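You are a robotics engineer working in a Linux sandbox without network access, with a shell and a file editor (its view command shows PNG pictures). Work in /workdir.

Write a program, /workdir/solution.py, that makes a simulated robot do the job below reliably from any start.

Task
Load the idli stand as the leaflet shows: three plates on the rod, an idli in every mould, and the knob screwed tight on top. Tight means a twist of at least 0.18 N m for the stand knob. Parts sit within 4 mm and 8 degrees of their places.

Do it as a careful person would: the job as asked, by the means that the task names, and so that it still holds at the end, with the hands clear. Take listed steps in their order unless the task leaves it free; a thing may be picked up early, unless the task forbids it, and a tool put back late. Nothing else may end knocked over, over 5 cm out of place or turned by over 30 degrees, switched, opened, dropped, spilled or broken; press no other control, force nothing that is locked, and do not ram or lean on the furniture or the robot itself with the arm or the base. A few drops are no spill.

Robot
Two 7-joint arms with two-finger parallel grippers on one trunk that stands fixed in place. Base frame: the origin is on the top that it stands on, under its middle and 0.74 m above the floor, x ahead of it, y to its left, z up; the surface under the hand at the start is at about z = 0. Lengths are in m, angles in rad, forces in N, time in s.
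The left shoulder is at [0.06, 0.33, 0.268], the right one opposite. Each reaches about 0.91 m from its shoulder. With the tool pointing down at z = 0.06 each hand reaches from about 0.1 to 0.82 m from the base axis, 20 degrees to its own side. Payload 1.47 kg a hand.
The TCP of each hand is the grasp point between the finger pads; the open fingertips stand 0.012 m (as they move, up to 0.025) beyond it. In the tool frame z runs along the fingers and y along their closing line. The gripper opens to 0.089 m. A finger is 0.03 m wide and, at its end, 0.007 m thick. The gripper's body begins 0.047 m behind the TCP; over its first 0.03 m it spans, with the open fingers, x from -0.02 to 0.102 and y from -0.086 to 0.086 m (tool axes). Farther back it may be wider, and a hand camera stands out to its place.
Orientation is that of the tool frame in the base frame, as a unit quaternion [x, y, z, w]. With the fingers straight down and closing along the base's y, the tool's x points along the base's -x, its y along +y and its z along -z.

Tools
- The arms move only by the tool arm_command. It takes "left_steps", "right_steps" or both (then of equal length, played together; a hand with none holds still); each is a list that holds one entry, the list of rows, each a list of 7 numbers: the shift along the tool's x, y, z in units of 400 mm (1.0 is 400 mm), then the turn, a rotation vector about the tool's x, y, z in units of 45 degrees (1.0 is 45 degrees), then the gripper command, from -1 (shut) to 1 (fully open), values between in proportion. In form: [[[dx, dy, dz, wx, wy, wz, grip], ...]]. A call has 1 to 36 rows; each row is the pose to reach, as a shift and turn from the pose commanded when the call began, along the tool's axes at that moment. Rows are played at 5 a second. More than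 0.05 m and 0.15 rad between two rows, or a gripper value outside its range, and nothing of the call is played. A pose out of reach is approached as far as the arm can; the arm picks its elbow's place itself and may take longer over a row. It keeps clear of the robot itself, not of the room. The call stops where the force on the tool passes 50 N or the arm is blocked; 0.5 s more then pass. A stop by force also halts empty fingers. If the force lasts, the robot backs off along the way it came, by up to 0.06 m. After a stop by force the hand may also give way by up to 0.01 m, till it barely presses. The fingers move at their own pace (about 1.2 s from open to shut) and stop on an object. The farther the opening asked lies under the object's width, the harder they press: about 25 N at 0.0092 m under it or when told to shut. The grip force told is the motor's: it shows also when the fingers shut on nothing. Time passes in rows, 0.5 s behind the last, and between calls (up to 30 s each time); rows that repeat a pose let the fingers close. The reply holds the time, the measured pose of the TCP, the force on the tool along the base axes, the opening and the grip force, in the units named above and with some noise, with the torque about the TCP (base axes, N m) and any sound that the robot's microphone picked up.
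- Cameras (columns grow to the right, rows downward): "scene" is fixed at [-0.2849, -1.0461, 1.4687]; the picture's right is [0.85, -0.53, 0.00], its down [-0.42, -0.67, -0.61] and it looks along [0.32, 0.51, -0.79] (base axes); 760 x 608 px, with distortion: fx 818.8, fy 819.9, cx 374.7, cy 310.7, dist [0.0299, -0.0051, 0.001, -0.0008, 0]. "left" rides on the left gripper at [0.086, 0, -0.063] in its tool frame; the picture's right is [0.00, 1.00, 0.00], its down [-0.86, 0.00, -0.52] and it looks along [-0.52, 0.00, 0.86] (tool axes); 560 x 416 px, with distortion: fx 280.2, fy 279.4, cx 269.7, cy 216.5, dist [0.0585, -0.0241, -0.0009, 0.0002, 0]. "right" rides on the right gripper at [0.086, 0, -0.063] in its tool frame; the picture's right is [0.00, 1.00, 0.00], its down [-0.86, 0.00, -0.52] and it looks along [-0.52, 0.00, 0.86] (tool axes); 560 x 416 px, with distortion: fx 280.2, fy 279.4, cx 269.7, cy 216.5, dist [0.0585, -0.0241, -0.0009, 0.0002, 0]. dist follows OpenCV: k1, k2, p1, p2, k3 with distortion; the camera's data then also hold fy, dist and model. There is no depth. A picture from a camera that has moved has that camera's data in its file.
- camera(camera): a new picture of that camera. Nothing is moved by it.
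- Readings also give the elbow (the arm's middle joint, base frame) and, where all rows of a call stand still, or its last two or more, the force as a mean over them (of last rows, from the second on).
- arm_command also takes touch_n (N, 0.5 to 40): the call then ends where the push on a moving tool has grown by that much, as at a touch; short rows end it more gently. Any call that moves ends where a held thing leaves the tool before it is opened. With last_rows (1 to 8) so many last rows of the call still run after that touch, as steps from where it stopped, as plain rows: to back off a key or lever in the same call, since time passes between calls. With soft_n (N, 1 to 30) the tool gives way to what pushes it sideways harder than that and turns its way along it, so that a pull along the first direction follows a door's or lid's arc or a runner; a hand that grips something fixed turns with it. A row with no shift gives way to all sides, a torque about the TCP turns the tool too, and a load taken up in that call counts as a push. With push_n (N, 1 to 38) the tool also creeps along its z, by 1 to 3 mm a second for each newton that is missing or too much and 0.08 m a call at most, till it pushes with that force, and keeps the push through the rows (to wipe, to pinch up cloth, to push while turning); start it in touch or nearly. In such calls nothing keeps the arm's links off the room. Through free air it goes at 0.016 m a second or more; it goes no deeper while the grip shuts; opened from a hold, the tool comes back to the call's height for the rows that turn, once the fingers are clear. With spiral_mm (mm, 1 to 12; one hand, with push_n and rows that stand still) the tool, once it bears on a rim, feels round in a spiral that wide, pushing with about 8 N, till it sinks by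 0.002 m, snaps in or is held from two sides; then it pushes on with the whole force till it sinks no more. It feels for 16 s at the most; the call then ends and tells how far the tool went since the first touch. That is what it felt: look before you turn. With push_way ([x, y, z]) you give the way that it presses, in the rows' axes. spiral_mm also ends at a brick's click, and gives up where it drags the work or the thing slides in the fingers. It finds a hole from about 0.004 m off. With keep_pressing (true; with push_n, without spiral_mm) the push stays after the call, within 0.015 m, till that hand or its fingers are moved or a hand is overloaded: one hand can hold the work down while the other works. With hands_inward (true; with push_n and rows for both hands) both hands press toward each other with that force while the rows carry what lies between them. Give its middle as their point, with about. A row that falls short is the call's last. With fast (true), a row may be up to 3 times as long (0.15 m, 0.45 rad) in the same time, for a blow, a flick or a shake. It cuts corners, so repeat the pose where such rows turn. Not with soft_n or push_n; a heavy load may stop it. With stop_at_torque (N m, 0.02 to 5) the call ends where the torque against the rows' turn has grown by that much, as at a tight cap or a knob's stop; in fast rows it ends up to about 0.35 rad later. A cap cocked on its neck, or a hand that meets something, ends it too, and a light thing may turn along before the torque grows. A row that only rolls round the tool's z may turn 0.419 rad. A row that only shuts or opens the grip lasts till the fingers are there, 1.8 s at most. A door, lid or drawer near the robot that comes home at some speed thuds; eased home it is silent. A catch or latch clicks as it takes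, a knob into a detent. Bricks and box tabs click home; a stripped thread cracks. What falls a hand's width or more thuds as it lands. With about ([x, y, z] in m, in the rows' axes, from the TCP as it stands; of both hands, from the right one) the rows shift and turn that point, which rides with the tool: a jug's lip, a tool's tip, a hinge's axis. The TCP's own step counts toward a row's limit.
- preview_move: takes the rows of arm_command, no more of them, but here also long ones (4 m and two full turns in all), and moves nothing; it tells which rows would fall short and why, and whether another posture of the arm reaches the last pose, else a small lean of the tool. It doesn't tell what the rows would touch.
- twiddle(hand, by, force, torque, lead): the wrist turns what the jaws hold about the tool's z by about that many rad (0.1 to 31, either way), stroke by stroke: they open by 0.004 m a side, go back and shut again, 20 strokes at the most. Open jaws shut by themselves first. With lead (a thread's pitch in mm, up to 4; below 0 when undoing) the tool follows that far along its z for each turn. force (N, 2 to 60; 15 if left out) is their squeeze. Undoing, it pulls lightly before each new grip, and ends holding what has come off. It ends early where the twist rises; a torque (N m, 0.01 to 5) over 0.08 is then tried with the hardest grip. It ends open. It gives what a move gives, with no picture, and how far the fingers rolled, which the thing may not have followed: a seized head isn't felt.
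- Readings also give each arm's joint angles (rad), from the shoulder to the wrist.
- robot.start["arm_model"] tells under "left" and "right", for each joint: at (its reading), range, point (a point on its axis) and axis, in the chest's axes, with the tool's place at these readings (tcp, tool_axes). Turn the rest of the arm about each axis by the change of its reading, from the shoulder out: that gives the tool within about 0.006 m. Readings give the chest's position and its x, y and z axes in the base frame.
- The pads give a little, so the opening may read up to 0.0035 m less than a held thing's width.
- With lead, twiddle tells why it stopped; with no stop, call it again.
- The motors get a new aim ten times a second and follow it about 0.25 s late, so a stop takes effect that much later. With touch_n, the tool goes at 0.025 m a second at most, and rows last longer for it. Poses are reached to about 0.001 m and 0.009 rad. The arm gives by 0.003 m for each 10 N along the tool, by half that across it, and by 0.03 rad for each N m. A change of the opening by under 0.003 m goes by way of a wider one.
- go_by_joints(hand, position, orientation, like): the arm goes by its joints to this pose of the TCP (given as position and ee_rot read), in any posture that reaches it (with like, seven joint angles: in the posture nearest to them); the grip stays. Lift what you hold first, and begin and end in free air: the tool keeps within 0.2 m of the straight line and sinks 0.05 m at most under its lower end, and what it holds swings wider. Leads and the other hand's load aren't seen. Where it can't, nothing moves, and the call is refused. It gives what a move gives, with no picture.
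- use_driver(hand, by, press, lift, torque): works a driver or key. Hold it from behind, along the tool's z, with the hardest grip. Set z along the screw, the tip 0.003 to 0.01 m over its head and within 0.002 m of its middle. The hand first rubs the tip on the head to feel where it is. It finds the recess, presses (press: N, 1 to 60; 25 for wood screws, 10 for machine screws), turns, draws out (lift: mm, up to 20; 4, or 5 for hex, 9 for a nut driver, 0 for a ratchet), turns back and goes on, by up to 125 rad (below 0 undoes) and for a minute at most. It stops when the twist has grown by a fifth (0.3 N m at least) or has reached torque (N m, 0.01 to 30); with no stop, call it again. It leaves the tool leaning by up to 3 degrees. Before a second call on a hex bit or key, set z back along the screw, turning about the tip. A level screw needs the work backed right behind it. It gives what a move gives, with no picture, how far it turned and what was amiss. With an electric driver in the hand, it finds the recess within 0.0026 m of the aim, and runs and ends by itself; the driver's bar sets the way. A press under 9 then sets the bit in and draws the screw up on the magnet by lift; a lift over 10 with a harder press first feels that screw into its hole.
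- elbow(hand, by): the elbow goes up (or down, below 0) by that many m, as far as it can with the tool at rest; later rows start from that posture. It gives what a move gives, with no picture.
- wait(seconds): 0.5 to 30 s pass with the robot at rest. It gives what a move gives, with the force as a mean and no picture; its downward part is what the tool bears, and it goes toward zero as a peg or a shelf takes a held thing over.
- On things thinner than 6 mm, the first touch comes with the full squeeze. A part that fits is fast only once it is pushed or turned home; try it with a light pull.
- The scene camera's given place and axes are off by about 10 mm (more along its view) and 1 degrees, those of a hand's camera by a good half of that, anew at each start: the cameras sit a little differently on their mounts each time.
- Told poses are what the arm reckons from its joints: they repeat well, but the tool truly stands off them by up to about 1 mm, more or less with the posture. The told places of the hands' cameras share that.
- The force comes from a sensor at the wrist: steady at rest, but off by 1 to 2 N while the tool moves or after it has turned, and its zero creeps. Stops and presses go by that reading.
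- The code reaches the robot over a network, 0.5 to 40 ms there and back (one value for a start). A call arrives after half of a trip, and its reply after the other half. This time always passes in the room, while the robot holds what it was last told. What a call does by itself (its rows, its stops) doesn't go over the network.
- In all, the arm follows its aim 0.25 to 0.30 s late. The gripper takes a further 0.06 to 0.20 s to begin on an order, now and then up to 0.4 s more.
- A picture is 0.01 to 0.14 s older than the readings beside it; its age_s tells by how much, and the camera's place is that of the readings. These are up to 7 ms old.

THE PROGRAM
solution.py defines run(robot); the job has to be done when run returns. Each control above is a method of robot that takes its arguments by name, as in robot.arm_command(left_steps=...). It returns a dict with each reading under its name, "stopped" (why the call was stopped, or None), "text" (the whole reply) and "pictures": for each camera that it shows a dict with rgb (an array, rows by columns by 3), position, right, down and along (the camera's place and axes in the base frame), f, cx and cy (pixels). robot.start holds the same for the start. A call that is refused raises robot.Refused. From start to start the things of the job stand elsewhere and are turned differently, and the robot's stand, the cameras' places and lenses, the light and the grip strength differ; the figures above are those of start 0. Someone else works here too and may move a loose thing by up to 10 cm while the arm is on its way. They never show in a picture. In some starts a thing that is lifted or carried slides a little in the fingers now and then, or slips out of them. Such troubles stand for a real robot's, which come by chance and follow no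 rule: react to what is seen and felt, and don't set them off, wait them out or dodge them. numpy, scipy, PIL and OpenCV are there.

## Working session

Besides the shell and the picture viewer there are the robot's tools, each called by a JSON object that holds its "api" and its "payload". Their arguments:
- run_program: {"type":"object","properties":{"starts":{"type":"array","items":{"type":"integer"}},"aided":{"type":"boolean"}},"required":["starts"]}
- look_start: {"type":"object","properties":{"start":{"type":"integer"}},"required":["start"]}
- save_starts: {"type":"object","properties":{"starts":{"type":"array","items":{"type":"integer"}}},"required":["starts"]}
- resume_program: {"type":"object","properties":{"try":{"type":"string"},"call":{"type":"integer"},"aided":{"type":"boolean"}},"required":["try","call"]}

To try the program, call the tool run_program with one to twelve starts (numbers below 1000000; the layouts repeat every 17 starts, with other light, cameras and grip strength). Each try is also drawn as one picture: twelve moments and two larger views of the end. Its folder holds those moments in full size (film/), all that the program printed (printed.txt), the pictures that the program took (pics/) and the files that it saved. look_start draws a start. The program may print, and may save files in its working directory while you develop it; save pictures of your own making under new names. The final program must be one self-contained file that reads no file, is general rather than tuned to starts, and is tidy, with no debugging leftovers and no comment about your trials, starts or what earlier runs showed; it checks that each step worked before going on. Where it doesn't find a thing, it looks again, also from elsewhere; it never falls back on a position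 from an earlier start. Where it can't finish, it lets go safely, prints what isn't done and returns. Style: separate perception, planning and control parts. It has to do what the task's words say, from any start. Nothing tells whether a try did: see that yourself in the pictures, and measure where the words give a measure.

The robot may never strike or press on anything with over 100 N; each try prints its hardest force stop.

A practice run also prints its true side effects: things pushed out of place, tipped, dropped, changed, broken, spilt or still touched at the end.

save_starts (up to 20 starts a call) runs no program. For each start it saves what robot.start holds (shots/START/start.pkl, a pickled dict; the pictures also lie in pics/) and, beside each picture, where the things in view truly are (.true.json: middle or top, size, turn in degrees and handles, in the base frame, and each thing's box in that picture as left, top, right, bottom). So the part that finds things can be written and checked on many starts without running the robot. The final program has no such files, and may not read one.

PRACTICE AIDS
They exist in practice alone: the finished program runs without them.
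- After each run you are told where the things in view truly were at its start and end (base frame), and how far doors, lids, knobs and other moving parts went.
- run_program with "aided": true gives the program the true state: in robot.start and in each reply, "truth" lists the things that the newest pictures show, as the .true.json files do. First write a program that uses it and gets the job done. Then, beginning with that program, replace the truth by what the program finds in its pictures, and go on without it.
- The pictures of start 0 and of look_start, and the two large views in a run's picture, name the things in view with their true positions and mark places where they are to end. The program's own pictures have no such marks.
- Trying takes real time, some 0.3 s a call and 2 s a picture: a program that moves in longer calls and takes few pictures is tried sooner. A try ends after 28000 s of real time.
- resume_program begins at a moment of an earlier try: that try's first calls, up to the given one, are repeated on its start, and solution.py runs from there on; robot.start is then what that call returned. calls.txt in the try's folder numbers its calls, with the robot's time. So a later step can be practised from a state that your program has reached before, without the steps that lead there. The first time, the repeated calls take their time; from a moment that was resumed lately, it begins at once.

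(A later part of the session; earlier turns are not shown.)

```bash
cd /workdir && cat src/10_perception.py
```

```text
# =============================================================================================
# Perception
# =============================================================================================

@dataclass
class Camera:
    """What has been learnt about one hand's camera."""
    mount: np.ndarray = field(default_factory=lambda: np.zeros(6))  # shift and turn, own axes
    table_hue: np.ndarray = None
    table_votes: float = 0.0
    calibrated: bool = False


class View:
    """One picture of a hand camera: where it was taken and what each pixel shows."""

    def __init__(self, picture, tool, opening, camera):
        self.tool, self.calibrated = tool, camera.calibrated
        self.focal = np.array([picture['f'], picture.get('fy', picture['f'])])
        self.middle = np.array([picture['cx'], picture['cy']])
        self.distortion = np.array(picture.get('dist', np.zeros(5)), float)
        axes = np.array([picture['right'], picture['down'], picture['along']]).T
        self.nominal = frame(carry(tool, [CAMERA_PLACE])[0], Rotation.from_matrix(axes).as_rotvec())
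        self.set_mount(camera.mount)
        self.rgb = np.asarray(picture['rgb'], np.float32)
        self.smooth = cv2.GaussianBlur(self.rgb, (0, 0), 0.8)
        self.seen = self._beside_fingers(opening, 4 if camera.calibrated else 18)
        self._sort_colours(camera)

    def set_mount(self, mount):
        self.pose = self.nominal @ frame(mount[:3], mount[3:])

    def project(self, points):
        local = (np.asarray(points) - place(self.pose)) @ self.pose[:3, :3]
        depth = np.maximum(local[..., 2], 1e-4)
        x, y = (np.clip(local[..., k] / depth, -1.3, 1.3) for k in range(2))
        k1, k2, p1, p2, k3 = self.distortion
        r = x * x + y * y
        gain = 1 + r * (k1 + r * (k2 + r * k3))
        bent = [x * gain + 2 * p1 * x * y + p2 * (r + 2 * x * x),
                y * gain + 2 * p2 * x * y + p1 * (r + 2 * y * y)]
        return np.stack(bent, axis=-1) * self.focal + self.middle

    @staticmethod
    def sample(image, pixels):
        """The image's values at an array of pixels; 0 outside the picture."""
        grid = np.float32(pixels).reshape(-1, pixels.shape[-2], 2)
        values = cv2.remap(image, grid, None, cv2.INTER_LINEAR)
        return values.reshape(pixels.shape[:-1] + image.shape[2:])

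    def share(self, image, points):
        """The image's mean over those of the points that are in view, and what part these are."""
        pixels = self.project(points)
        seen = self.sample(self.seen, pixels)
        return (self.sample(image, pixels) * seen).sum(-1) / (seen.sum(-1) + 1e-6), seen.mean(-1)

    def doubt(self, pose):
        """How far off a place that was found in this view may be."""
        return np.linalg.norm(place(pose) - place(self.pose)) * (0.005 if self.calibrated else 0.04)

    def hide(self, points, margin=5):
        """Leaves out the part of the picture that a convex thing covers."""
        self._blank(self.seen, points, margin)

    def _blank(self, image, points, margin):
        hull = cv2.convexHull(np.int32(np.round(self.project(points))))
        cv2.fillConvexPoly(image, hull, 0.0)
        cv2.polylines(image, [hull], True, 0.0, 2 * margin)

    def _beside_fingers(self, opening, margin):
        seen = np.ones(self.rgb.shape[:2], np.float32)
        pad = [(0.015, 0.0, 0.0), (0.015, 0.007, 0.0), (0.015, 0.0, 0.07), (0.015, 0.007, 0.07)]
        back = [(0.009, 0.0, 0.006), (0.009, 0.013, 0.006), (0.009, 0.017, 0.05), (0.009, 0, 0.05)]
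        knuckle = [(0.015, 0.005, 0.04), (0.015, 0.02, 0.04), (0.015, 0.045, 0.07),
                   (0.015, 0.045, 0.085), (0.015, 0.0, 0.085)]
        for side in (-1, 1):
            for part in (pad, back, knuckle):
                corners = [(end * x, side * (opening / 2 + y), fingertip(opening) - z)
                           for x, y, z in part for end in (-1, 1)]
                self._blank(seen, carry(self.tool, corners), margin)
        return seen

    def _sort_colours(self, camera):
        """Tells the green table and leaf from the steel, the idlis and the black knob."""
        red, green, blue = np.moveaxis(np.log(cv2.GaussianBlur(self.rgb, (0, 0), 0.9) + 8), 2, 0)
        hue = np.stack([green - red, green - blue], axis=-1)
        pixels = self.project(table_grid((0.25, 0.0), 0.3, 0.0, 0.005))
        columns, rows = np.int32(pixels[self.sample(self.seen, pixels) > 0.999]).T
        votes, *edges = np.histogram2d(*hue[rows, columns].T, bins=100, range=[(-0.3, 0.7)] * 2)
        votes = ndimage.gaussian_filter(votes, 1.5)
        if camera.table_hue is None or votes.max() > camera.table_votes:
            best = np.unravel_index(votes.argmax(), votes.shape)
            camera.table_hue = np.array([e[k] + 0.005 for e, k in zip(edges, best)])
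            camera.table_votes = votes.max()
        greener, yellower = np.moveaxis(hue - camera.table_hue, 2, 0)
        table = (np.abs(greener) < 0.14) & (np.abs(yellower) < 0.14)
        leaf = (greener > -0.05) & (yellower > 0.3)
        plain = (greener <= -0.14) & (greener > -0.55) & (np.abs(yellower + 0.05) < 0.3)
        lighter = green - np.median(green[table] if table.any() else green)
        self.leaf = np.float32(leaf)
        self.bare = np.float32((greener > -0.14) & (yellower > -0.14))
        self.pale = np.float32(plain & (lighter > -0.35))
        self.dark = np.float32(plain & (lighter < -0.25))

    def specks(self, size):
        """The middles of the small dark spots that are about `size` pixels wide."""
        blur = max(1.0, 0.35 * size)
        grey = np.log(self.rgb.mean(axis=2) + 10)
        xx, xy, yy = (ndimage.gaussian_filter(grey, blur, order=order) * blur ** 2
                      for order in ((0, 2), (1, 1), (2, 0)))
        roundness = ((xx + yy) / 2 - np.hypot((xx - yy) / 2, xy)) * self.seen
        peaks = (roundness == ndimage.maximum_filter(roundness, 5)) & (roundness > 0.01)
        rows, columns = np.nonzero(peaks[1:-1, 1:-1])
        rows, columns, depth = rows + 1, columns + 1, xx + yy
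        across = vertex(*(depth[rows, columns + k] for k in (-1, 0, 1)))
        down = vertex(*(depth[rows + k, columns] for k in (-1, 0, 1)))
        return np.stack([columns + across, rows + down], axis=-1)


def vertex(before, at, after):
    """Where the parabola through three evenly spaced values peaks."""
    return np.clip((after - before) / np.maximum(2 * (2 * at - before - after), 1e-9), -1, 1)


def edge_circle(radius, z, eye, count=96, outward=1):
    """A round edge as seen from `eye`: its points, and normals square to the lines of sight."""
    points = circle(radius, z, count)
    normals = unit(np.cross(points - eye, circle(1, 0, count, np.pi / 2)))
    return points, normals * outward * np.sign(eye[2] - z)


def silhouette(profile, eye, count=64):
    """The same for the outline of a convex turned body with this (radius, z) profile."""
    ahead = unit(UP * profile[:, 1].mean() - eye)
    side = unit(np.cross(ahead, np.eye(3)[np.abs(ahead).argmin()]))
    around = circle(1, 0, count)[:, :2] @ np.array([side, np.cross(ahead, side)])
    normals = around
    for _ in range(3):
        level = normals * [1, 1, 0]
        facing = np.stack([np.linalg.norm(level, axis=1), normals[:, 2]], axis=1)
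        radius, z = profile[(facing @ profile.T).argmax(axis=1)].T
        points = unit(level) * radius[:, None] + UP * z[:, None]
        sight = points - eye
        normals = unit(around - ahead * ((sight * around).sum(1) / (sight @ ahead))[:, None])
    return points, normals


def plate_outline(eye):
    return edge_circle(PLATE_RADIUS, PLATE_RIM_Z, eye)


def foot_outline(eye):
    edges = edge_circle(RING_OUTER, RING_Z, eye, 64), edge_circle(RING_INNER, RING_Z, eye, 48, -1)
    return tuple(np.concatenate(part) for part in zip(*edges))


def idli_outline(eye):
    return silhouette(IDLI_PROFILE, eye)


def knob_outline(eye):
    return silhouette(KNOB_PROFILE, eye)


def paler(step):
    return 2 * step[..., 0] - step[..., 1]


def darker(step):
    return -2 * step[..., 1]


def different(step):
    return np.hypot(paler(step), 2 * np.maximum(step[..., 0] - step[..., 2], 0))


@dataclass(frozen=True)
class Kind:
    """How one kind of part looks."""
    name: str
    outline: object  # eye -> edge points and their normals, in the part's axes
    contrast: object  # the step in colour from outside to inside -> the strength of that edge
    rest_z: float  # the height of its origin when it stands on the table
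    widest_z: float  # the height of its widest place over its origin
    body: tuple  # between these radii it covers the table, seen from above
    surround: tuple  # between these the table shows


PLATE = Kind('plate', plate_outline, paler, 0.0, PLATE_RIM_Z, (0.02, 0.078), (0.089, 0.099))
FOOT = Kind('foot', foot_outline, paler, 0.0, RING_Z, (0.059, 0.065), (0.035, 0.052))
IDLI = Kind('idli', idli_outline, paler, IDLI_HALF_HEIGHT, 0.0, (0.0, 0.024), (0.033, 0.041))
HELD_IDLI = replace(IDLI, contrast=different)
KNOB = Kind('knob', knob_outline, darker, 0.0, 0.02, (0.0, 0.014), (0.024, 0.032))


@dataclass
class Fit:
    """A pose, the part of the outline that was in view, and the part of that which matched."""
    pose: np.ndarray
    in_view: float
    match: float
    vents: tuple = ((), ())  # a plate's vent holes: which ones were found, and their pixels

    def good(self, in_view=0.45, match=0.55):
        return self.in_view >= in_view and self.match >= match


def slack(level, height=0.0, lean=0.0, spin=0.0):
    """How far a fit may stray from the first guess, along and about the base axes."""
    return np.array([level, level, height, lean, lean, spin])


def trace_edges(view, kind, pose, reach):
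    """The edge strength across each point of the expected outline, `reach` pixels either way."""
    points, normals = kind.outline(place(relative(pose, view.pose)))
    pixels = view.project(carry(pose, points))
    across = unit((normals @ pose[:3, :3].T @ view.pose[:3, :3])[:, :2])
    steps = np.arange(-reach - 0.5, reach + 0.6, 0.5)
    lines = pixels[:, None] + steps[:, None] * across[:, None]
    colours = view.sample(view.smooth, lines)
    seen = view.sample(view.seen, lines) > 0.999
    strength = kind.contrast(colours[:, :-2] - colours[:, 2:]) * (seen[:, :-2] & seen[:, 2:])
    return points, pixels, across, steps[1:-1], strength, seen[:, len(steps) // 2]


def slide_outline(view, kind, pose, search):
    """The pose shifted, level and by up to `search`, to where most edges lie on its outline."""
    scale = view.focal[0] / np.linalg.norm(place(pose) - place(view.pose))
    reach = int(1.6 * search * scale) + 2
    points, pixels, across, steps, strength, _ = trace_edges(view, kind, pose, reach)
    strength = ndimage.maximum_filter1d(np.sqrt(np.clip(strength, 0, 30)), 3, axis=1)
    gain = [((view.project(carry(pose, points) + 1e-3 * way) - pixels) * across).sum(1) * 1e3
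            for way in np.eye(3)[:2]]
    ticks = np.linspace(-search, search, 2 * min(int(search * scale) + 1, 30) + 1)
    shifts = np.stack(np.meshgrid(ticks, ticks), axis=-1).reshape(-1, 2)
    shifts = shifts[np.linalg.norm(shifts, axis=1) <= search]
    index = np.clip(np.round((shifts @ gain - steps[0]) * 2), 0, len(steps) - 1).astype(int)
    best = shifts[strength[np.arange(len(points)), index].sum(axis=1).argmax()]
    return shifted(pose, [*best, 0])


def fit_outline(view, kind, guess, freedom, search=0.008, vents=((), ())):
    """Fits a part's pose to the edges near its expected outline, and to its vent holes."""
    pose = slide_outline(view, kind, guess, search) if search else guess
    free = np.flatnonzero(freedom)
    state = np.r_[place(pose) - place(guess), 0, 0, 0][free] / freedom[free]
    holes, spots = VENTS[list(vents[0])], np.reshape(vents[1], (-1, 2))

    def posed(values):
        change = np.zeros(6)
        change[free] = values * freedom[free]
        return shifted(turned(guess, change[3:]), change[:3])

    for reach in (4, 3, 2):
        points, pixels, across, steps, strength, seen = trace_edges(view, kind, pose, reach)
        rows, peak = np.arange(len(points)), strength[:, 1:-1].argmax(axis=1) + 1
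        before, at, after = (strength[rows, peak + k] for k in (-1, 0, 1))
        found = seen & (at > 3) & (at >= before) & (at >= after)
        edges = pixels + across * (steps[peak] + 0.5 * vertex(before, at, after))[:, None]

        def misses(values):
            trial = posed(values)
            off_edge = ((view.project(carry(trial, points)) - edges) * across).sum(1)[found]
            return np.r_[off_edge, 2 * (view.project(carry(trial, holes)) - spots).ravel()]

        for _ in range(4):
            miss = misses(state)
            slope = np.array([misses(state + 1e-3 * way) - miss for way in np.eye(len(free))]) * 1e3
            weighted = slope / (1 + (miss / (0.3 * reach)) ** 2)
            state = state - np.linalg.solve(weighted @ slope.T + np.eye(len(free)),
                                            weighted @ miss + state)
        pose = posed(state)
    on_edge = np.abs(misses(state)[:found.sum()]) < 1.0
    return Fit(pose, seen.mean(), on_edge.sum() / max(seen.sum(), 1), vents)


def match_vents(view, pose):
    """Turns a plate about its axis to fit the vent holes; gives that pose and the holes found."""
    scale = view.focal[0] / np.linalg.norm(place(pose) - place(view.pose))
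    specks = view.specks(0.0018 * scale)
    rim = np.float32(view.project(carry(pose, circle(0.066, MOULD_FLOOR_Z, 24))))
    specks = specks[[cv2.pointPolygonTest(rim, tuple(map(float, s)), False) > 0 for s in specks]]
    if len(specks) < 4:
        return pose, ((), ())
    spins = np.radians(np.arange(-60, 60, 1.0))
    poses = np.array([pose @ frame(turn=UP * spin) for spin in spins])
    offsets = specks - view.project(carry(poses, VENTS))[:, :, None]
    nearest = np.linalg.norm(offsets, axis=-1).min(axis=2)
    best = np.exp(-(nearest / (0.002 * scale)) ** 2).sum(axis=1).argmax()
    which, pixels = [], []
    for mould, offset in enumerate(offsets[best].reshape(3, 6, -1, 2)):
        shifts = offset[np.linalg.norm(offset, axis=-1) < 0.004 * scale]
        if len(shifts):
            apart = np.linalg.norm(offset - shifts[:, None, None], axis=-1)
            hits = apart.min(axis=2) < max(0.0006 * scale, 1.0)
            shift = hits.sum(axis=1).argmax()
            if hits[shift].sum() >= 4:
                which += list(6 * mould + np.flatnonzero(hits[shift]))
                pixels += list(specks[apart[shift].argmin(axis=1)[hits[shift]]])
    return (poses[best], (which, pixels)) if len(which) >= 5 else (pose, ((), ()))


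def fit_plate(view, guess, freedom, search=0.008):
    """A plate's pose from its rim and, where they show, its vent holes, which give its turn."""
    rim = fit_outline(view, PLATE, guess, freedom * [1, 1, 1, 1, 1, 0], search)
    pose, vents = match_vents(view, rim.pose)
    if not len(vents[0]):
< truncated 17 characters >m
    return fit_outline(view, PLATE, pose, freedom + [0, 0, 0, 0, 0, 0.2], 0, vents)


def fit_foot(view, guess, search=0.008):
    """The foot's pose from its ring, and its turn from the spokes."""
    fit = fit_outline(view, FOOT, guess, slack(0.02), search)
    view.hide(carry(fit.pose, ROD_HULL), 2)
    spins = np.radians(np.arange(0, 120, 1.0))
    ways = radial(spins[:, None] + THIRD * np.arange(3))
    points = ways[:, :, None] * np.linspace(0.02, 0.052, 12)[:, None] + UP * RING_Z
    cover, _ = view.share(view.pale, points.reshape(len(spins), -1, 3) + place(fit.pose))
    if cover.max() - cover.min() < 0.4:
        return Fit(fit.pose, fit.in_view, 0.0)
    weights = np.maximum(cover - 0.6 * cover.max(), 0)
    spoke = np.angle(weights @ np.exp(3j * spins)) / 3
    spin = wrap(spoke - yaw(guess), THIRD)
    return Fit(turned(fit.pose, UP * spin), fit.in_view, fit.match)


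def table_grid(middle, reach, z, cell):
    ticks = np.arange(-reach, reach, cell)
    xs, ys = np.meshgrid(middle[0] + ticks, middle[1] + ticks, indexing='ij')
    return np.stack([xs, ys, np.full_like(xs, z)], axis=-1)


def likely_places(view, kind, z, cell=0.0025):
    """Poses at height `z` where a patch of the part's colour and size lies on the bare table."""
    eye, ahead = place(view.pose), view.pose[:3, 2]
    grid = table_grid(eye + ahead * eye[2], 1.15 * eye[2], z + kind.widest_z, cell)
    pixels = view.project(grid)
    seen = view.sample(view.seen, pixels)

    def cover(image, radii):
        ticks = np.arange(-int(radii[1] / cell) - 1, int(radii[1] / cell) + 2) * cell
        distance = np.hypot(*np.meshgrid(ticks, ticks))
        ring = np.float32((distance >= radii[0]) & (distance <= radii[1]))
        in_view, covered = (cv2.filter2D(layer, -1, ring / ring.sum(), borderType=0)
                            for layer in (seen, seen * view.sample(image, pixels)))
        return covered / np.maximum(in_view, 0.5)

    body = cover(view.dark if kind.contrast is darker else view.pale, kind.body)
    surround = cover(view.bare, kind.surround)
    score = cv2.GaussianBlur(2 * body + surround, (0, 0), 1.0)
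    peaks = ((score == ndimage.maximum_filter(score, int(kind.body[1] / cell) | 1))
             & (body > 0.7) & (surround > 0.3))
    order = np.argsort(-score[peaks])[:16]
    return [frame([*point[:2], z]) for point in grid[peaks][order]]


def solve_mount(sightings, height):
    """A camera's mount from one level plate's vent holes in several views; None if they differ."""
    if len(sightings) < 4:
        return None
    first = sightings[0][1].pose
    spread = np.array([0.005] * 3 + [0.02] * 3)

    def misses(values):
        plate = frame([*values[6:8], height], UP * values[8])
        for view, fit in sightings:
            view.set_mount(values[:6])
            same_mould = frame(turn=UP * THIRD * np.round((yaw(fit.pose) - yaw(first)) / THIRD))
            yield view.project(carry(plate @ same_mould, VENTS[fit.vents[0]])) - fit.vents[1]

    def residuals(values):
        return np.r_[np.concatenate(list(misses(values))).ravel(), values[:6] / spread]

    start = np.r_[np.zeros(6), place(first)[:2], yaw(first)]
    values = least_squares(residuals, start, loss='soft_l1', x_scale=0.001).x
    worst = max(np.median(np.linalg.norm(miss, axis=1)) for miss in misses(values))
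    return values[:6] if worst < 1.2 else None


def regard_load(view, kind, hold):
    """A held part's pose in the tool's axes, as the view shows it; the part is then hidden."""
    guess = view.tool @ hold
    if kind is PLATE:
        fit = fit_plate(view, guess, slack(0.004, 0.004, 0.1))
    else:
        fit = fit_outline(view, HELD_IDLI if kind is IDLI else kind, guess, slack(0.002, 0.001))
    pose = fit.pose if fit.good(0.3, 0.6) else guess
    view.hide(carry(pose, kind.outline(place(relative(pose, view.pose)))[0]))
    return relative(view.tool, pose)


def find_tray(views):
    """The tray's pose, from the view that shows most of its leaf; None if none does."""
    best, pose = 0.0, None
    for view in views:
        grid = table_grid(place(view.pose), 0.55, TRAY_FLOOR_Z, 0.003)
        pixels = view.project(grid)
        leaf = view.sample(view.leaf, pixels) * view.sample(view.seen, pixels) > 0.5
        patches, count = ndimage.label(ndimage.binary_closing(ndimage.binary_opening(leaf)))
        if count:
            cells = grid[patches == np.bincount(patches.ravel())[1:].argmax() + 1]
            middle, size, degrees = cv2.minAreaRect(np.float32(cells[:, :2] * 1000))
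            worth = len(cells) * (2 if view.calibrated else 1)
            if worth > best and np.allclose(size, 2000 * TRAY_FLOOR_HALF, atol=25):
                best, pose = worth, frame(np.r_[middle, 0] / 1000, UP * np.radians(degrees))
    return pose


def find_backdrop(views, cell=0.005):
    """The x at which the table ends, and the middle of the leaflet's lower edge (or None)."""
    grid = table_grid((0.4, 0.0), 0.9, 0.0, cell)
    bare, pale = np.zeros((2, *grid.shape[:2]), np.float32)
    for view in views:
        pixels = view.project(grid)
        seen = view.sample(view.seen, pixels)
        bare = np.maximum(bare, seen * view.sample(view.bare, pixels))
        pale = np.maximum(pale, seen * view.sample(view.pale, pixels))
    bare = np.float32(ndimage.binary_opening(bare > 0.5))
    far_edge = np.percentile(grid[bare > 0][:, 0], 99.5)
    offsets = table_grid((0, 0), 0.3, 0.0, cell)
    best, leaflet = 2.1, None
    for angle in np.radians(np.arange(-30, 31, 2)):
        back, side = offsets @ radial(angle), np.abs(offsets @ radial(angle + np.pi / 2))
        sheet = (side < LEAFLET_HALF) & (back > 0) & (back < 0.04)
        before = (side < LEAFLET_HALF) & (back < 0) & (back > -0.02)
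        beside = (np.abs(side - LEAFLET_HALF - 0.03) < 0.02) & (back > 0) & (back < 0.03)
        score = sum(cv2.filter2D(layer, -1, np.float32(patch / patch.sum()), borderType=0)
                    for layer, patch in ((pale * (1 - bare), sheet), (bare, before), (bare, beside)))
        if score.max() > best:
            best, leaflet = score.max(), frame(grid.reshape(-1, 3)[score.argmax()], UP * angle)
    return far_edge, leaflet


@dataclass(eq=False)
class Thing:
    """A loose part, and the view that placed it best."""
    kind: Kind
    pose: np.ndarray
    view: View

    @property
    def doubt(self):
        return self.view.doubt(self.pose)


class Stand:
    """The foot and what it carries."""

    def __init__(self, pose, doubt):
        self.pose, self.doubt = pose, doubt
        self.turns = []  # each plate's turn from the spokes
        self.filled = set()  # the top plate's moulds that hold an idli
        self.has_knob = False

    def shelf(self, level, turn):
        return self.pose @ frame(UP * (HUB_HEIGHT + level * PLATE_HEIGHT), UP * turn)

    @property
    def top(self):
        """The pose of the top plate, or of the bare foot."""
        return self.shelf(len(self.turns) - 1, self.turns[-1]) if self.turns else self.pose

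    def seat(self, mould):
        return frame(carry(self.top, SEATS)[mould])

    def hull(self):
        height = place(self.top)[2] + (PLATE_HEIGHT if self.turns else RING_Z)
        radius = PLATE_RADIUS if self.turns else RING_OUTER
        return carry(self.pose, np.r_[circle(RING_OUTER, 0, 16), circle(radius, height - 0.02, 16),
                                      circle(radius, min(height, 0.03), 16)])

    def measure(self, view, guess=None):
        """Takes the stand's pose from this view; False if it isn't at (or near) the guess."""
        guess = self.top if guess is None else guess
        search = 0.012 + (0 if view.calibrated and self.doubt < 0.005 else 0.015)
        if self.turns:
            fit = fit_plate(view, guess, slack(0.02, 0.0 if view.calibrated else 0.005), search)
        else:
            fit = fit_foot(view, guess, search)
        if not fit.good(0.3, 0.6):
            return False
        self.pose = frame(place(fit.pose) * [1, 1, 0],
                          UP * (yaw(self.pose) + yaw(fit.pose) - yaw(self.top)))
        self.doubt = view.doubt(self.pose)
        return True

    def find(self, view):
        """As measure, but also searches the rest of the view for a stand that has been moved."""
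        if self.measure(view):
            return True
        kind, top = PLATE if self.turns else FOOT, self.top
        for guess in likely_places(view, kind, place(top)[2]):
            fit = fit_outline(view, kind, guess, slack(0.03, 0.03), 0.03)
            if (fit.good(0.6, 0.7) and abs(place(fit.pose)[2] - place(top)[2]) < 0.009
                    and self.measure(view, shifted(top, (place(fit.pose) - place(top)) * [1, 1, 0]))):
                self._turn_to_idlis(view)
                return True
        return False

    def take_new_plate(self, view):
        """Notes a further plate, if one is due and shows on the rod."""
        level = len(self.turns)
        if level == len(LEAFLET_TURNS) or level and len(self.filled) < len(SEATS):
            return False
        shelf = self.shelf(level, LEAFLET_TURNS[level])
        fit = fit_plate(view, shelf, slack(0.02, 0.01), 0.015)
        if not (fit.good() and len(fit.vents[0]) and abs(fit.pose[2, 3] - shelf[2, 3]) < 0.004):
            return False
        self.turns.append(LEAFLET_TURNS[level] + wrap(yaw(fit.pose) - yaw(shelf), THIRD))
        self.filled = set()
        return self.measure(view, fit.pose)

    def forget_top(self):
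        self.turns.pop()
        self.filled = set(range(len(SEATS))) if self.turns else set()

    def check_moulds(self, view, tolerance, thorough):
        """Notes which moulds hold an idli; gives the idlis that lie elsewhere on the plate."""
        if not self.turns:
            return []
        empty = {vent // 6 for vent in match_vents(view, self.top)[1][0]}
        guesses = [self.seat(mould) for mould in range(len(SEATS)) if mould not in empty]
        if thorough or self.filled & empty:
            lying = np.r_[circle(0.04, 0, 9), circle(0.065, 0, 15)] + UP * (PLATE_FACE_Z + 0.01)
            guesses += [frame(point) for point in carry(self.top, lying)]
        self.filled -= empty
        strays = []
        for guess in guesses:
            fit = fit_outline(view, IDLI, guess, slack(0.02, 0.001), 0.018)
            offset, mould = min((gap(fit.pose, self.seat(k)), k) for k in range(len(SEATS)))
            expected = mould in self.filled and offset < 0.02
            if not fit.good(0.5, 0.5 if expected else 0.75) or mould in empty and offset < 0.015:
                continue
            if offset < tolerance:
                self.filled.add(mould)
            elif all(gap(fit.pose, stray.pose) > IDLI_RADIUS for stray in strays):
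                strays.append(Thing(IDLI, fit.pose, view))
        self.filled -= {mould for mould in self.filled
                        if any(gap(self.seat(mould), stray.pose) < 0.02 for stray in strays)}
        return strays

    def knob_height(self, view):
        """How far over the top plate's sleeve a knob shows on the rod; None if none does."""
        guess = frame(place(self.pose) + UP * (STACK_TOP + 0.003))
        fit = fit_outline(view, KNOB, guess, slack(0.004, 0.004))
        return place(fit.pose)[2] - STACK_TOP if fit.good() else None

    def _turn_to_idlis(self, view):
        """A full plate hides its vent holes; its turn is that of the idlis."""
        if len(self.filled) < len(SEATS):
            return
        guesses = [frame(point) for point in carry(self.top, circle(MOULD_ORBIT, SEATS[0, 2], 24))]
        fits = [fit_outline(view, IDLI, guess, slack(0.01)) for guess in guesses]
        spots = [place(relative(self.top, fit.pose)) for fit in fits if fit.good(0.6, 0.7)]
        if spots:
            spin = np.angle(sum(np.exp(3j * np.arctan2(y, x)) for x, y, _ in spots)) / 3
            self.pose = turned(self.pose, UP * spin)


class World:
    """All that is known of the table, kept up to date from every picture."""

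    def __init__(self):
        self.things = []
        self.stand = None
        self.tray = self.leaflet = None
        self.far_edge = np.inf

    def loose(self, kind):
        return [thing for thing in self.things if thing.kind is kind]

    def map_fixtures(self, views):
        self.tray = find_tray(views)
        self.far_edge, self.leaflet = find_backdrop(views)

    def floor_under(self, pose):
        """The height of what a thing rests on: the table, the tray or, partly, its rim."""
        if self.tray is None:
            return 0.0
        out = np.abs(place(relative(self.tray, pose))[:2]).max()
        return np.interp(out, [TRAY_FLOOR_HALF, TRAY_HALF + 0.021, TRAY_HALF + 0.027],
                         [TRAY_FLOOR_Z, 0.002, 0.0])

    def take_in(self, view):
        """Updates the stand and the loose things; tells whether the stand was seen."""
        stand_seen = self.stand.find(view) if self.stand else self._discover_stand(view)
        if self.stand:
            view = copy.copy(view)
            view.seen = view.seen.copy()
            view.hide(self.stand.hull())
        self.things = [thing for thing in self.things if not self._is_gone(thing, view)]
        for kind in (PLATE, IDLI, KNOB):
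            for guess in likely_places(view, kind, kind.rest_z):
                guess = shifted(guess, UP * self.floor_under(guess))
                fit = fit_outline(view, kind, guess, slack(0.02, 0.0 if view.calibrated else 0.004))
                if fit.match > 0.7 and fit.in_view * fit.match > 0.55:
                    self._note(kind, frame([*place(fit.pose)[:2], place(guess)[2]]), view)
        return stand_seen

    def _discover_stand(self, view):
        for guess in likely_places(view, FOOT, 0.0):
            fit = fit_foot(view, guess)
            if fit.good(0.6, 0.7):
                self.stand = Stand(fit.pose, view.doubt(fit.pose))
                return True
        return False

    @staticmethod
    def _is_gone(thing, view):
        core = np.concatenate([circle(part * thing.kind.body[1], thing.kind.widest_z, 12)
                               for part in (0.3, 0.7)])
        bare, in_view = view.share(view.bare, carry(thing.pose, core))
        return view.calibrated and in_view > 0.5 and bare > 0.5

    def _note(self, kind, pose, view):
        if kind is not PLATE and any(gap(pose, plate.pose) < PLATE_RADIUS
                                     for plate in self.loose(PLATE)):
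            return
        if kind is PLATE:
            pose = fit_plate(view, pose, slack(0.02), 0).pose
        found = Thing(kind, pose, view)
        for known in self.loose(kind):
            apart, doubt = gap(pose, known.pose), known.doubt + found.doubt
            if apart < max(1.6 * kind.body[1], min(doubt, 0.05)):
                if apart < doubt + 0.003 and found.doubt > 1.5 * known.doubt:
                    return
                self.things.remove(known)
        self.things.append(found)
```

```bash
cd /workdir && cat src/20_planning.py
```

```text
# =============================================================================================
# Planning
# =============================================================================================

HEADINGS = np.arange(24) * 2 * np.pi / 24
HOVER = 0.075  # how far over a grip the hand stops to look


class Kinematics:
    """One arm's joints, for many poses at a time."""

    def __init__(self, model, chest):
        self.at = np.array(model['at'])
        self.low, self.high = np.array(model['range']).T
        self.points = np.array(model['point']) + chest
        self.axes = unit(np.array(model['axis']))
        self.tool = frame(np.array(model['tcp']) + chest,
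                          Rotation.from_matrix(np.array(model['tool_axes']).T).as_rotvec())
        self.base = self.points[0] * [1, 1, 0]
        self.sense = np.sign(self.axes[0, 2])

    def forward(self, angles):
        """The tool's poses, and a point on each joint's axis and that axis."""
        chain = np.tile(np.eye(4), (len(angles), 1, 1))
        points, axes = [], []
        for point, axis, change in zip(self.points, self.axes, (angles - self.at).T):
            points.append(carry(chain, [point])[:, 0])
            axes.append(chain[:, :3, :3] @ axis)
            twist = np.zeros((4, 4))
            twist[:3, :3], twist[:3, 3] = np.cross(np.eye(3), axis), np.cross(point, axis)
            sine, cosine = np.sin(change)[:, None, None], np.cos(change)[:, None, None]
            chain = chain @ (np.eye(4) + sine * twist + (1 - cosine) * (twist @ twist))
        return chain @ self.tool, np.stack(points, axis=1), np.stack(axes, axis=1)

    def polar(self, poses):
        """Distance and direction from the arm's base, and the heading from that direction."""
        x, y, _ = np.moveaxis(place(poses) - self.base, -1, 0)
        direction = np.arctan2(y, x)
        heading = np.arctan2(poses[..., 0, 1], -poses[..., 1, 1])
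        return np.hypot(x, y), direction, wrap(heading - direction)

    def solve(self, poses):
        """Elbow-up postures: joint angles, joint places, and strain (inf if out of reach)."""
        _, direction, swing = self.polar(poses)
        angles = np.tile([0.0, 0.0, 0.0, 2.0, 0.0, 1.0, 0.0], (len(poses), 1))
        angles[:, 0], angles[:, 6] = self.sense * direction, -self.sense * swing
        eagerness = np.array([1, 1, 0.15, 1, 0.5, 1, 1])[:, None]
        for _ in range(14):
            angles = np.clip(angles, self.low + 0.05, self.high - 0.05)
            tools, points, axes = self.forward(angles)
            turn = np.cross(tools[:, :3, :3], poses[:, :3, :3], axis=1).sum(axis=2) / 2
            miss = np.c_[place(poses) - place(tools), 0.3 * turn]
            effect = np.concatenate([np.cross(axes, place(tools)[:, None] - points), 0.3 * axes], 2)
            stiffness = effect.swapaxes(1, 2) @ (eagerness * effect) + 1e-4 * np.eye(6)
            step = ((eagerness * effect) @ np.linalg.solve(stiffness, miss[..., None]))[..., 0]
            angles = angles + step * np.minimum(1, 0.5 / (np.abs(step).max(1, keepdims=True) + 1e-9))
        room = np.minimum(angles - self.low, self.high - angles)
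        strain = (2 * angles[:, 2] ** 2 + 1.5 * angles[:, 4] ** 2
                  + (np.maximum(0.3 - room, 0) ** 2).sum(axis=1) * 60
                  + np.maximum(0.9 - angles[:, 3], 0) ** 2 * 20)
        return angles, points, np.where(np.linalg.norm(miss, axis=1) < 5e-4, strain, np.inf)


@dataclass(frozen=True, eq=False)
class Grip:
    """How one kind of part is held."""
    width: float
    approach: float  # the opening on the way to it
    squeeze: float  # the opening asked while holding it
    release: float
    height: float  # of the held place, over the part's origin
    reaches: dict  # the tool's pitch -> how far the held place lies beyond the TCP
    symmetry: int  # how many of the headings put it down alike
    balls: np.ndarray  # its bulk, as rows of middle and radius

    def tools(self, pose):
        """The tool's poses for a part at this pose, by pitch and heading."""
        spot = carry(pose, [UP * self.height])[0]
        return np.array([[tool_frame(spot, heading, pitch) @ frame(-UP * reach)
                          for heading in HEADINGS] for pitch, reach in self.reaches.items()])


def ball_ring(radius, z, count, size):
    return np.c_[circle(radius, z, count), np.full(count, size)]


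GRIPS = {
    # The tool leans so that the rod can pass between the gripper's body and the camera.
    PLATE: Grip(0.018, 0.04, 0.0, 0.04, 0.030, {LOOK_DOWN: 0.015}, 3,
                np.r_[ball_ring(0.075, 0.009, 24, 0.01), ball_ring(0.05, 0.012, 12, 0.012),
                      ball_ring(0.02, 0.012, 6, 0.012)]),
    IDLI: Grip(0.056, 0.07, 0.048, 0.066, 0.0,
               {0.0: 0.014, -0.2: 0.0152, 0.2: 0.0152, -0.38: 0.0168, 0.38: 0.0168, -0.52: 0.018},
               24, ball_ring(0.016, 0.0, 6, 0.0125)),
    KNOB: Grip(0.032, 0.056, 0.0, 0.044, 0.020, {0.0: 0.016, -0.35: 0.016, 0.35: 0.016}, 24,
               ball_ring(0.0, 0.015, 1, 0.017)),
}


def hand_balls(opening):
    """The bulk of the hand, as rows of middle and radius in the tool's axes."""
    tip, half = fingertip(opening), opening / 2
    finger = [(x, half + 0.0035, tip - z, 0.004) for x in (-0.011, 0, 0.011) for z in (0.002, 0.014)]
    finger += [(0, half + 0.007, tip - z, 0.009) for z in (0.014, 0.028)]
    finger += [(0, half + 0.014, tip - 0.048, 0.016), (0, half + 0.03, -0.056, 0.018),
               (0.003, 0.03, -0.07, 0.026), (0, 0.018, -0.105, 0.035)]
    middle = [(0.003, 0, -0.07, 0.026), (0, 0, -0.15, 0.045), (0, 0, -0.21, 0.055),
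              (-0.042, 0, -0.092, 0.019), (-0.042, 0, -0.108, 0.019),
              (0.05, 0, -0.112, 0.008), (0.068, 0, -0.101, 0.008), (0.094, 0, -0.083, 0.023)]
    return np.array(middle + [(x, side * y, z, r) for x, y, z, r in finger for side in (-1, 1)])


class Obstacles:
    """What one arm has to keep clear of, as upright posts, bars, the tray and the leaflet."""

    def __init__(self, world, arm, others, without=None):
        self.world = world
        self.posts = [(0, 0, 0.055, 0.09), (0.04, 0, 0.045, 0.11), (-0.07, 0, 0.045, 0.11)]
        self.bars = [(UP * 0.11, np.array([-0.17, 0, 1.0]), 0.03)]
        for each in (arm, *others):
            x, y, _ = each.kinematics.base
            self.posts += [(x, y, 0.068, 0.02), (x, y, 0.06, 0.34)]
        for other in others:
            tool, joints, _ = other.kinematics.forward(other.angles[None])
            chain = [*joints[0, [1, 2, 3, 5, 6]], place(tool[0])]
            self.bars += [(a, b, 0.08) for a, b in zip(chain, chain[1:])]
        for thing in world.things:
            if thing is not without:
                self._add(thing.kind, thing.pose, thing.doubt)
        if world.stand:
            self._add_stand(world.stand)

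    def _add(self, kind, pose, doubt):
        x, y, z = place(pose)
        steps = {PLATE: [(PLATE_RADIUS, PLATE_RIM_Z), (SLEEVE_RADIUS, PLATE_HEIGHT)],
                 FOOT: [(RING_OUTER, RING_Z), (0.011, HUB_HEIGHT), (ROD_RADIUS, ROD_TOP)],
                 IDLI: [(IDLI_RADIUS, 0.006), (0.02, IDLI_HALF_HEIGHT)],
                 KNOB: [(KNOB_RADIUS, KNOB_HEIGHT)]}[kind]
        self.posts += [(x, y, radius + doubt, z + top) for radius, top in steps]

    def _add_stand(self, stand):
        self._add(FOOT, stand.pose, stand.doubt)
        if stand.turns:
            self._add(PLATE, stand.top, stand.doubt)
        for mould in stand.filled:
            self._add(IDLI, stand.seat(mould), stand.doubt)
        if stand.has_knob:
            self._add(KNOB, shifted(stand.pose, UP * (STACK_TOP + 0.006)), stand.doubt)

    def distance(self, points):
        x, y, z = np.moveaxis(points, -1, 0)
        nearest = self.world.far_edge - 0.01 - x

        def block(out, over):
            return np.where((out > 0) & (over > 0), np.sqrt(out ** 2 + over ** 2),
                            np.maximum(out, over))

        for px, py, radius, top in self.posts:
            out = np.sqrt((x - px) ** 2 + (y - py) ** 2) - radius
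            nearest = np.minimum(nearest, block(out, z - top))
        for start, end, radius in self.bars:
            span = end - start
            along = np.clip((points - start) @ span / (span @ span), 0, 1)[..., None]
            nearest = np.minimum(nearest,
                                 np.linalg.norm(points - start - along * span, axis=-1) - radius)
        if self.world.tray is not None:
            local = np.abs((points - place(self.world.tray)) @ self.world.tray[:3, :2]).max(axis=-1)
            out = np.maximum(local - TRAY_HALF, TRAY_FLOOR_HALF - local)
            nearest = np.minimum(nearest, block(out, z - TRAY_RIM_Z))
        if self.world.leaflet is not None:
            local = (points - place(self.world.leaflet)) @ self.world.leaflet[:3, :2]
            before = (LEAFLET_LEAN * z - local[..., 0]) / np.hypot(1, LEAFLET_LEAN)
            out = np.maximum(before, np.abs(local[..., 1]) - LEAFLET_HALF - 0.01) - 0.003 - 0.05 * z
            nearest = np.minimum(nearest, block(out, z - LEAFLET_HEIGHT - 0.01))
        return nearest

    def clearance(self, tools, balls, lifts):
        """The room left round the balls, for each lift (rows) of each of the tool's poses."""
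        points = carry(tools, balls[:, :3]) + np.multiply.outer(lifts, UP)[:, None, None]
        return (self.distance(points) - balls[:, 3]).min(axis=-1)


def between(start, end, share):
    """The pose that far along the straight way from one pose to another."""
    change = relative(start, end)
    return start @ frame(place(change) * share, turn_of(change) * share)


def in_steps(poses, step, turn=0.14):
    """Evenly spaced poses along a chain of poses, without its first."""
    changes = [relative(a, b) for a, b in zip(poses, poses[1:])]
    marks = np.cumsum([0] + [max(np.linalg.norm(place(change)) / step,
                                 np.linalg.norm(turn_of(change)) / turn, 1e-6) for change in changes])
    stops = np.interp(np.linspace(0, marks[-1], int(np.ceil(marks[-1])) + 1)[1:], marks,
                      np.arange(len(poses)))
    legs = np.minimum(stops.astype(int), len(changes) - 1)
    return [between(poses[leg], poses[leg + 1], stop - leg) for leg, stop in zip(legs, stops)]


@dataclass
class Grasp:
    arm: object
    thing: Thing
    tool: np.ndarray


class Planner:
    """Chooses arms, grips, viewpoints and ways."""

    def __init__(self, arms, world):
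        self.arms, self.world = arms, world
        self.doubted = []  # grasps that did not work out

    def obstacles(self, arm, without=None):
        return Obstacles(self.world, arm, [a for a in self.arms if a is not arm], without)

    @staticmethod
    def bulk(arm, opening):
        """The hand with what it holds."""
        if not arm.load:
            return hand_balls(opening)
        balls = GRIPS[arm.load.kind].balls
        return np.r_[hand_balls(opening), np.c_[carry(arm.load.hold, balls[:, :3]), balls[:, 3]]]

    def rate(self, arm, tools, balls, rise, margin=0.0, without=None):
        """The cost of coming straight down by `rise` to each of the poses; inf where it can't."""
        shape, tools = tools.shape[:-2], tools.reshape(-1, 4, 4)
        obstacles = self.obstacles(arm, without)
        _, joints, cost = arm.kinematics.solve(tools)
        able = np.flatnonzero(np.isfinite(cost))
        if len(able):
            tools, joints = tools[able], joints[able]
            lifts = rise * np.linspace(0, 1, int(rise / 0.025) + 2) ** 1.5
            room = obstacles.clearance(tools, balls, lifts).min(axis=0) - margin
            links = np.stack([joints[:, 3], (joints[:, 3] + joints[:, 5]) / 2, joints[:, 5]], 1)
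            room = np.minimum(room, obstacles.distance(links).min(axis=1) - 0.045)
            cost[able] = np.maximum(cost[able], arm.kinematics.solve(shifted(tools, UP * rise))[2])
            cost[able] += np.where(room > 0, (np.maximum(0.012 - room, 0) / 0.004) ** 2, np.inf)
        return cost.reshape(shape)

    @staticmethod
    def effort(arm, tools):
        """The cost of getting to each of the poses from where the arm is."""
        swing = arm.kinematics.polar(tools)[2] - arm.kinematics.polar(arm.pose)[2]
        lean = np.abs(tools[..., 2, 0] - arm.pose[2, 0])
        distance = np.linalg.norm((place(tools) - place(arm.pose))[..., :2], axis=-1)
        return 0.3 * np.abs(swing) + lean + np.minimum(20 * distance, 0.5 + distance)

    def placing_costs(self, arm, grip, pose, seats):
        """The cost of bringing a part to the best of the seats, for each grip on it at `pose`."""
        holds = relative(grip.tools(pose), frame(place(pose), UP * yaw(pose)))
        costs = np.min([self.rate_setdowns(arm, grip, seat @ np.linalg.inv(holds), seat)
                        for seat in seats], axis=0)
        return np.tile(costs.reshape(len(costs), grip.symmetry, -1).min(axis=1), grip.symmetry)

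    def rate_setdowns(self, arm, grip, tools, seat):
        """The last few mm, where the fingertips may meet the plate, are left to the touch."""
        rise = ROD_TOP + 0.025 - place(seat)[2]
        return self.rate(arm, shifted(tools, UP * 0.02), hand_balls(grip.release), rise)

    def choose_grasp(self, things, seats, upright=False):
        """The thing, arm and grip that serve best for filling one of the seats."""
        best, choice, placing = np.inf, None, {}
        arms = sorted((arm for arm in self.arms if arm.camera.calibrated), key=lambda a: a.parked)
        for arm, thing in product(arms, things):
            grip = GRIPS[thing.kind]
            tools = grip.tools(thing.pose)
            lean = np.abs(tools[..., 2, 0])
            cost = self.effort(arm, tools) + (1e6 if upright else 6) * lean + 2 * arm.parked
            for failed in self.doubted:
                if gap(failed.thing.pose, thing.pose) < 0.02:
                    apart = np.linalg.norm(tools[..., :3, :3] - failed.tool[:3, :3], axis=(-1, -2))
                    cost += 2 + 8 * (failed.arm is arm) * np.exp(-(apart / 0.6) ** 2)
            key = arm.side, yaw(thing.pose)
            if cost.min() < best and key not in placing:
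                placing[key] = self.placing_costs(arm, grip, thing.pose, seats)
            cost += placing.get(key, 0)
            if cost.min() < best:
                on_stand = self.on_stand(thing)
                cost += (self.rate_setdowns(arm, grip, tools, thing.pose) if on_stand else
                         self.rate(arm, tools, hand_balls(grip.approach), HOVER, without=thing))
            if cost.min() < best:
                best, choice = cost.min(), Grasp(arm, thing, tools.reshape(-1, 4, 4)[cost.argmin()])
        if choice is None:
            raise Setback(f'no arm finds a grip on the {things[0].kind.name}')
        return choice

    def on_stand(self, thing):
        stand = self.world.stand
        return gap(thing.pose, stand.pose) < PLATE_RADIUS and place(thing.pose)[2] > HUB_HEIGHT

    def choose_setdown(self, arm, seats):
        """Which of the seats the load should go to, and the load's turn there."""
        grip = GRIPS[arm.load.kind]
        turns = np.arange(grip.symmetry) * 2 * np.pi / grip.symmetry
        costs = []
        for seat in seats:
            tools = np.array([turned(seat, UP * turn) for turn in turns]) @ np.linalg.inv(arm.load.hold)
            costs.append(self.rate_setdowns(arm, grip, tools, seat) + self.effort(arm, tools))
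        if not np.isfinite(np.min(costs)):
            raise Setback(f'the {arm.side} arm finds no way to the stand with its load')
        seat, turn = np.unravel_index(np.argmin(costs), np.shape(costs))
        return seat, turns[turn]

    def viewpoints(self, arm, target, distances):
        """Poses from which the camera sees a point over the fingers, and their costs."""
        sight = unit(np.array([-0.43, 0.0, 0.9]))
        tools = np.array([tool_frame(target, heading, pitch) @ frame(-CAMERA_PLACE - distance * sight)
                          for distance in distances for pitch in (0.45, 0.22, 0.0)
                          for heading in HEADINGS])
        return tools, self.rate(arm, tools, hand_balls(FULL_OPENING), 0.05, margin=0.02)

    def lookout(self, arms, target, distance):
        """An arm and a handy pose for looking steeply down on a point."""
        for arm in sorted(arms, key=lambda arm: arm.parked):
            tools, costs = self.viewpoints(arm, target, (distance, distance + 0.05, distance + 0.1))
            costs = costs + self.effort(arm, tools) - 3 * tools[:, 2, 0] + 5 * place(tools)[:, 2]
            if np.isfinite(costs.min()):
                return arm, tools[costs.argmin()]
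        raise Setback('no camera can be brought over that place')

    def free_spot(self, arm):
        """A pose of the tool over a free spot for its load, near where that came from."""
        load = arm.load
        spots = table_grid(place(load.source), 0.2, load.kind.rest_z, 0.04).reshape(-1, 3)
        tools = np.array([load.tool_for(frame(spot + UP * self.world.floor_under(frame(spot)),
                                              UP * turn))
                          for spot in spots for turn in HEADINGS[::3]])
        costs = (self.rate(arm, tools, self.bulk(arm, GRIPS[load.kind].release), HOVER)
                 + self.effort(arm, tools)
                 + 20 * np.linalg.norm(place(tools) - place(load.source), axis=1))
        if not np.isfinite(costs.min()):
            raise Setback(f'there is no free spot for the {load.kind.name}')
        return shifted(tools[costs.argmin()], UP * HOVER)

    def calibration_poses(self, arm, target, count=5):
        """Viewpoints on one point that differ as much as they can, in the order of visiting."""
        tools, costs = self.viewpoints(arm, target, (0.2, 0.25, 0.3))
        tools = tools[costs < min(costs.min() + 1.5, 5)]
        if len(tools) < 6 * count:
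            return []
        traits = np.c_[tools[:, :3, :3].reshape(-1, 9), 3 * tools[:, 2, 0], 8 * place(tools)[:, 2]]
        chosen = [int(place(tools)[:, 2].argmin())]
        while len(chosen) < count:
            apart = np.linalg.norm(traits[:, None] - traits[chosen], axis=-1).min(axis=1)
            chosen.append(int(apart.argmax()))
        return sorted(tools[chosen], key=lambda tool: arm.kinematics.polar(tool)[2])

    def peek(self, arm, over_rod, view):
        """A pose near `over_rod` from which the stand shows beside the held plate.

        `view` is an earlier picture in which that plate has been hidden.
        """
        stand = self.world.stand
        rim = carry(stand.top, circle(PLATE_RADIUS if stand.turns else RING_OUTER, RING_Z, 36))
        shifts = [distance * radial(heading) + UP * lift for distance in (0.1, 0.14, 0.18, 0.22)
                  for heading in HEADINGS for lift in (0.02, 0.08)]
        tools = np.array([shifted(turned(over_rod, UP * spin), shift)
                          for spin in (0, -0.7, 0.7) for shift in shifts])
        _, in_view = view.share(view.seen, carry(view.tool @ np.linalg.inv(tools), rim))
        costs = (self.rate(arm, tools, self.bulk(arm, arm.opening), 0.0, margin=0.015)
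                 + 12 * (1 - in_view) + 10 * place(tools)[:, 2]
                 + 0.5 * np.abs(arm.kinematics.polar(tools)[2] - arm.kinematics.polar(over_rod)[2])
                 + 5 * np.linalg.norm(place(tools) - place(over_rod), axis=1))
        if not np.isfinite(costs.min()):
            raise Setback('there is no place from which to see the stand past the plate')
        return tools[costs.argmin()]

    def free_roll(self, arm):
        """How far the upright tool can roll back (below 0) and on, about its z, where it is."""
        swing = arm.kinematics.polar(arm.pose)[2]
        rolls = np.arange(-60, 61) * 0.1
        tools = np.array([arm.pose @ frame(turn=UP * roll) for roll in rolls])
        body = hand_balls(GRIPS[KNOB].release)
        room = self.obstacles(arm).clearance(tools, body[body[:, 2] < -0.04], [-0.008])[0]
        blocked = ((room < 0.012) | (np.abs(swing - rolls) > 2.75)) & (rolls != 0)
        return rolls[blocked & (rolls < 0)].max() + 0.1, rolls[blocked & (rolls > 0)].min() - 0.1

    def way(self, arm, goal, opening):
        """Poses that swing round the arm's base to the goal, no higher than the things demand."""
        start, kinematics = arm.pose, arm.kinematics
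        first, last = np.array(kinematics.polar(start)), np.array(kinematics.polar(goal))
        leans = [turned(shifted(pose, -place(pose)), -UP * polar[1:].sum())
                 for pose, polar in ((start, first), (goal, last))]
        count = int(max(gap(start, goal) / 0.02, abs(last - first)[1:].sum() / 0.15)) + 3
        shares = np.linspace(0, 1, count)
        floor = min(place(start)[2], place(goal)[2])
        lifts = np.arange(0, 0.36, 0.015)
        obstacles, balls = self.obstacles(arm), self.bulk(arm, max(opening, arm.opening))
        best = None
        for bulge in (0.0, 0.06, -0.06, 0.14):
            tools = []
            for share in shares:
                distance, direction, swing = first + share * (last - first)
                spot = (distance + bulge * np.sin(np.pi * share)) * radial(direction)
                tools.append(frame(kinematics.base + spot + UP * floor, UP * (direction + swing))
                             @ between(*leans, share))
            tools = np.array(tools)
            room = obstacles.clearance(tools, balls, lifts)
            need = lifts[(room >= np.minimum(0.015, room.max(axis=0) - 0.002)).argmax(axis=0)]
            need[[0, -1]] = place(start)[2] - floor, place(goal)[2] - floor
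            need = np.minimum(np.maximum.accumulate(need), np.maximum.accumulate(need[::-1])[::-1])
            apart = np.maximum(np.abs(np.arange(count) - np.arange(count)[:, None]) - 1, 0)
            tools = shifted(tools, np.multiply.outer((need - 0.02 * apart).max(axis=1), UP))
            faults = np.isinf(kinematics.solve(tools)[2]).sum() + 100 * (room.max(axis=0) < 0).sum()
            if best is None or faults < best[0]:
                best = faults, [*tools, goal]
            if faults == 0:
                break
        if best[0] >= 100:
            raise Setback(f'the {arm.side} arm finds no clear way')
        return best[1]


def post(arm, outward, distance=0.42, height=0.40, pitch=0.45):
    """A high pose, camera away from the arm's base, `outward` rad round to the arm's own side."""
    direction = outward * np.sign(arm.kinematics.base[1])
    return tool_frame(arm.kinematics.base + distance * radial(direction) + UP * height,
                      direction, pitch)


PARKING = (1.05,)
SURVEY = ((0.0,), (-0.85, 0.40, 0.40, 0.3), (0.8, 0.40, 0.40, 0.3))
SEARCH = ((1.6, 0.36, 0.36, 0.15), (0.4, 0.52, 0.38, 0.5), (0.0, 0.32, 0.3, 0.0),
          (-0.4, 0.52, 0.38, 0.5), (-1.3, 0.36, 0.36, 0.1))
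```

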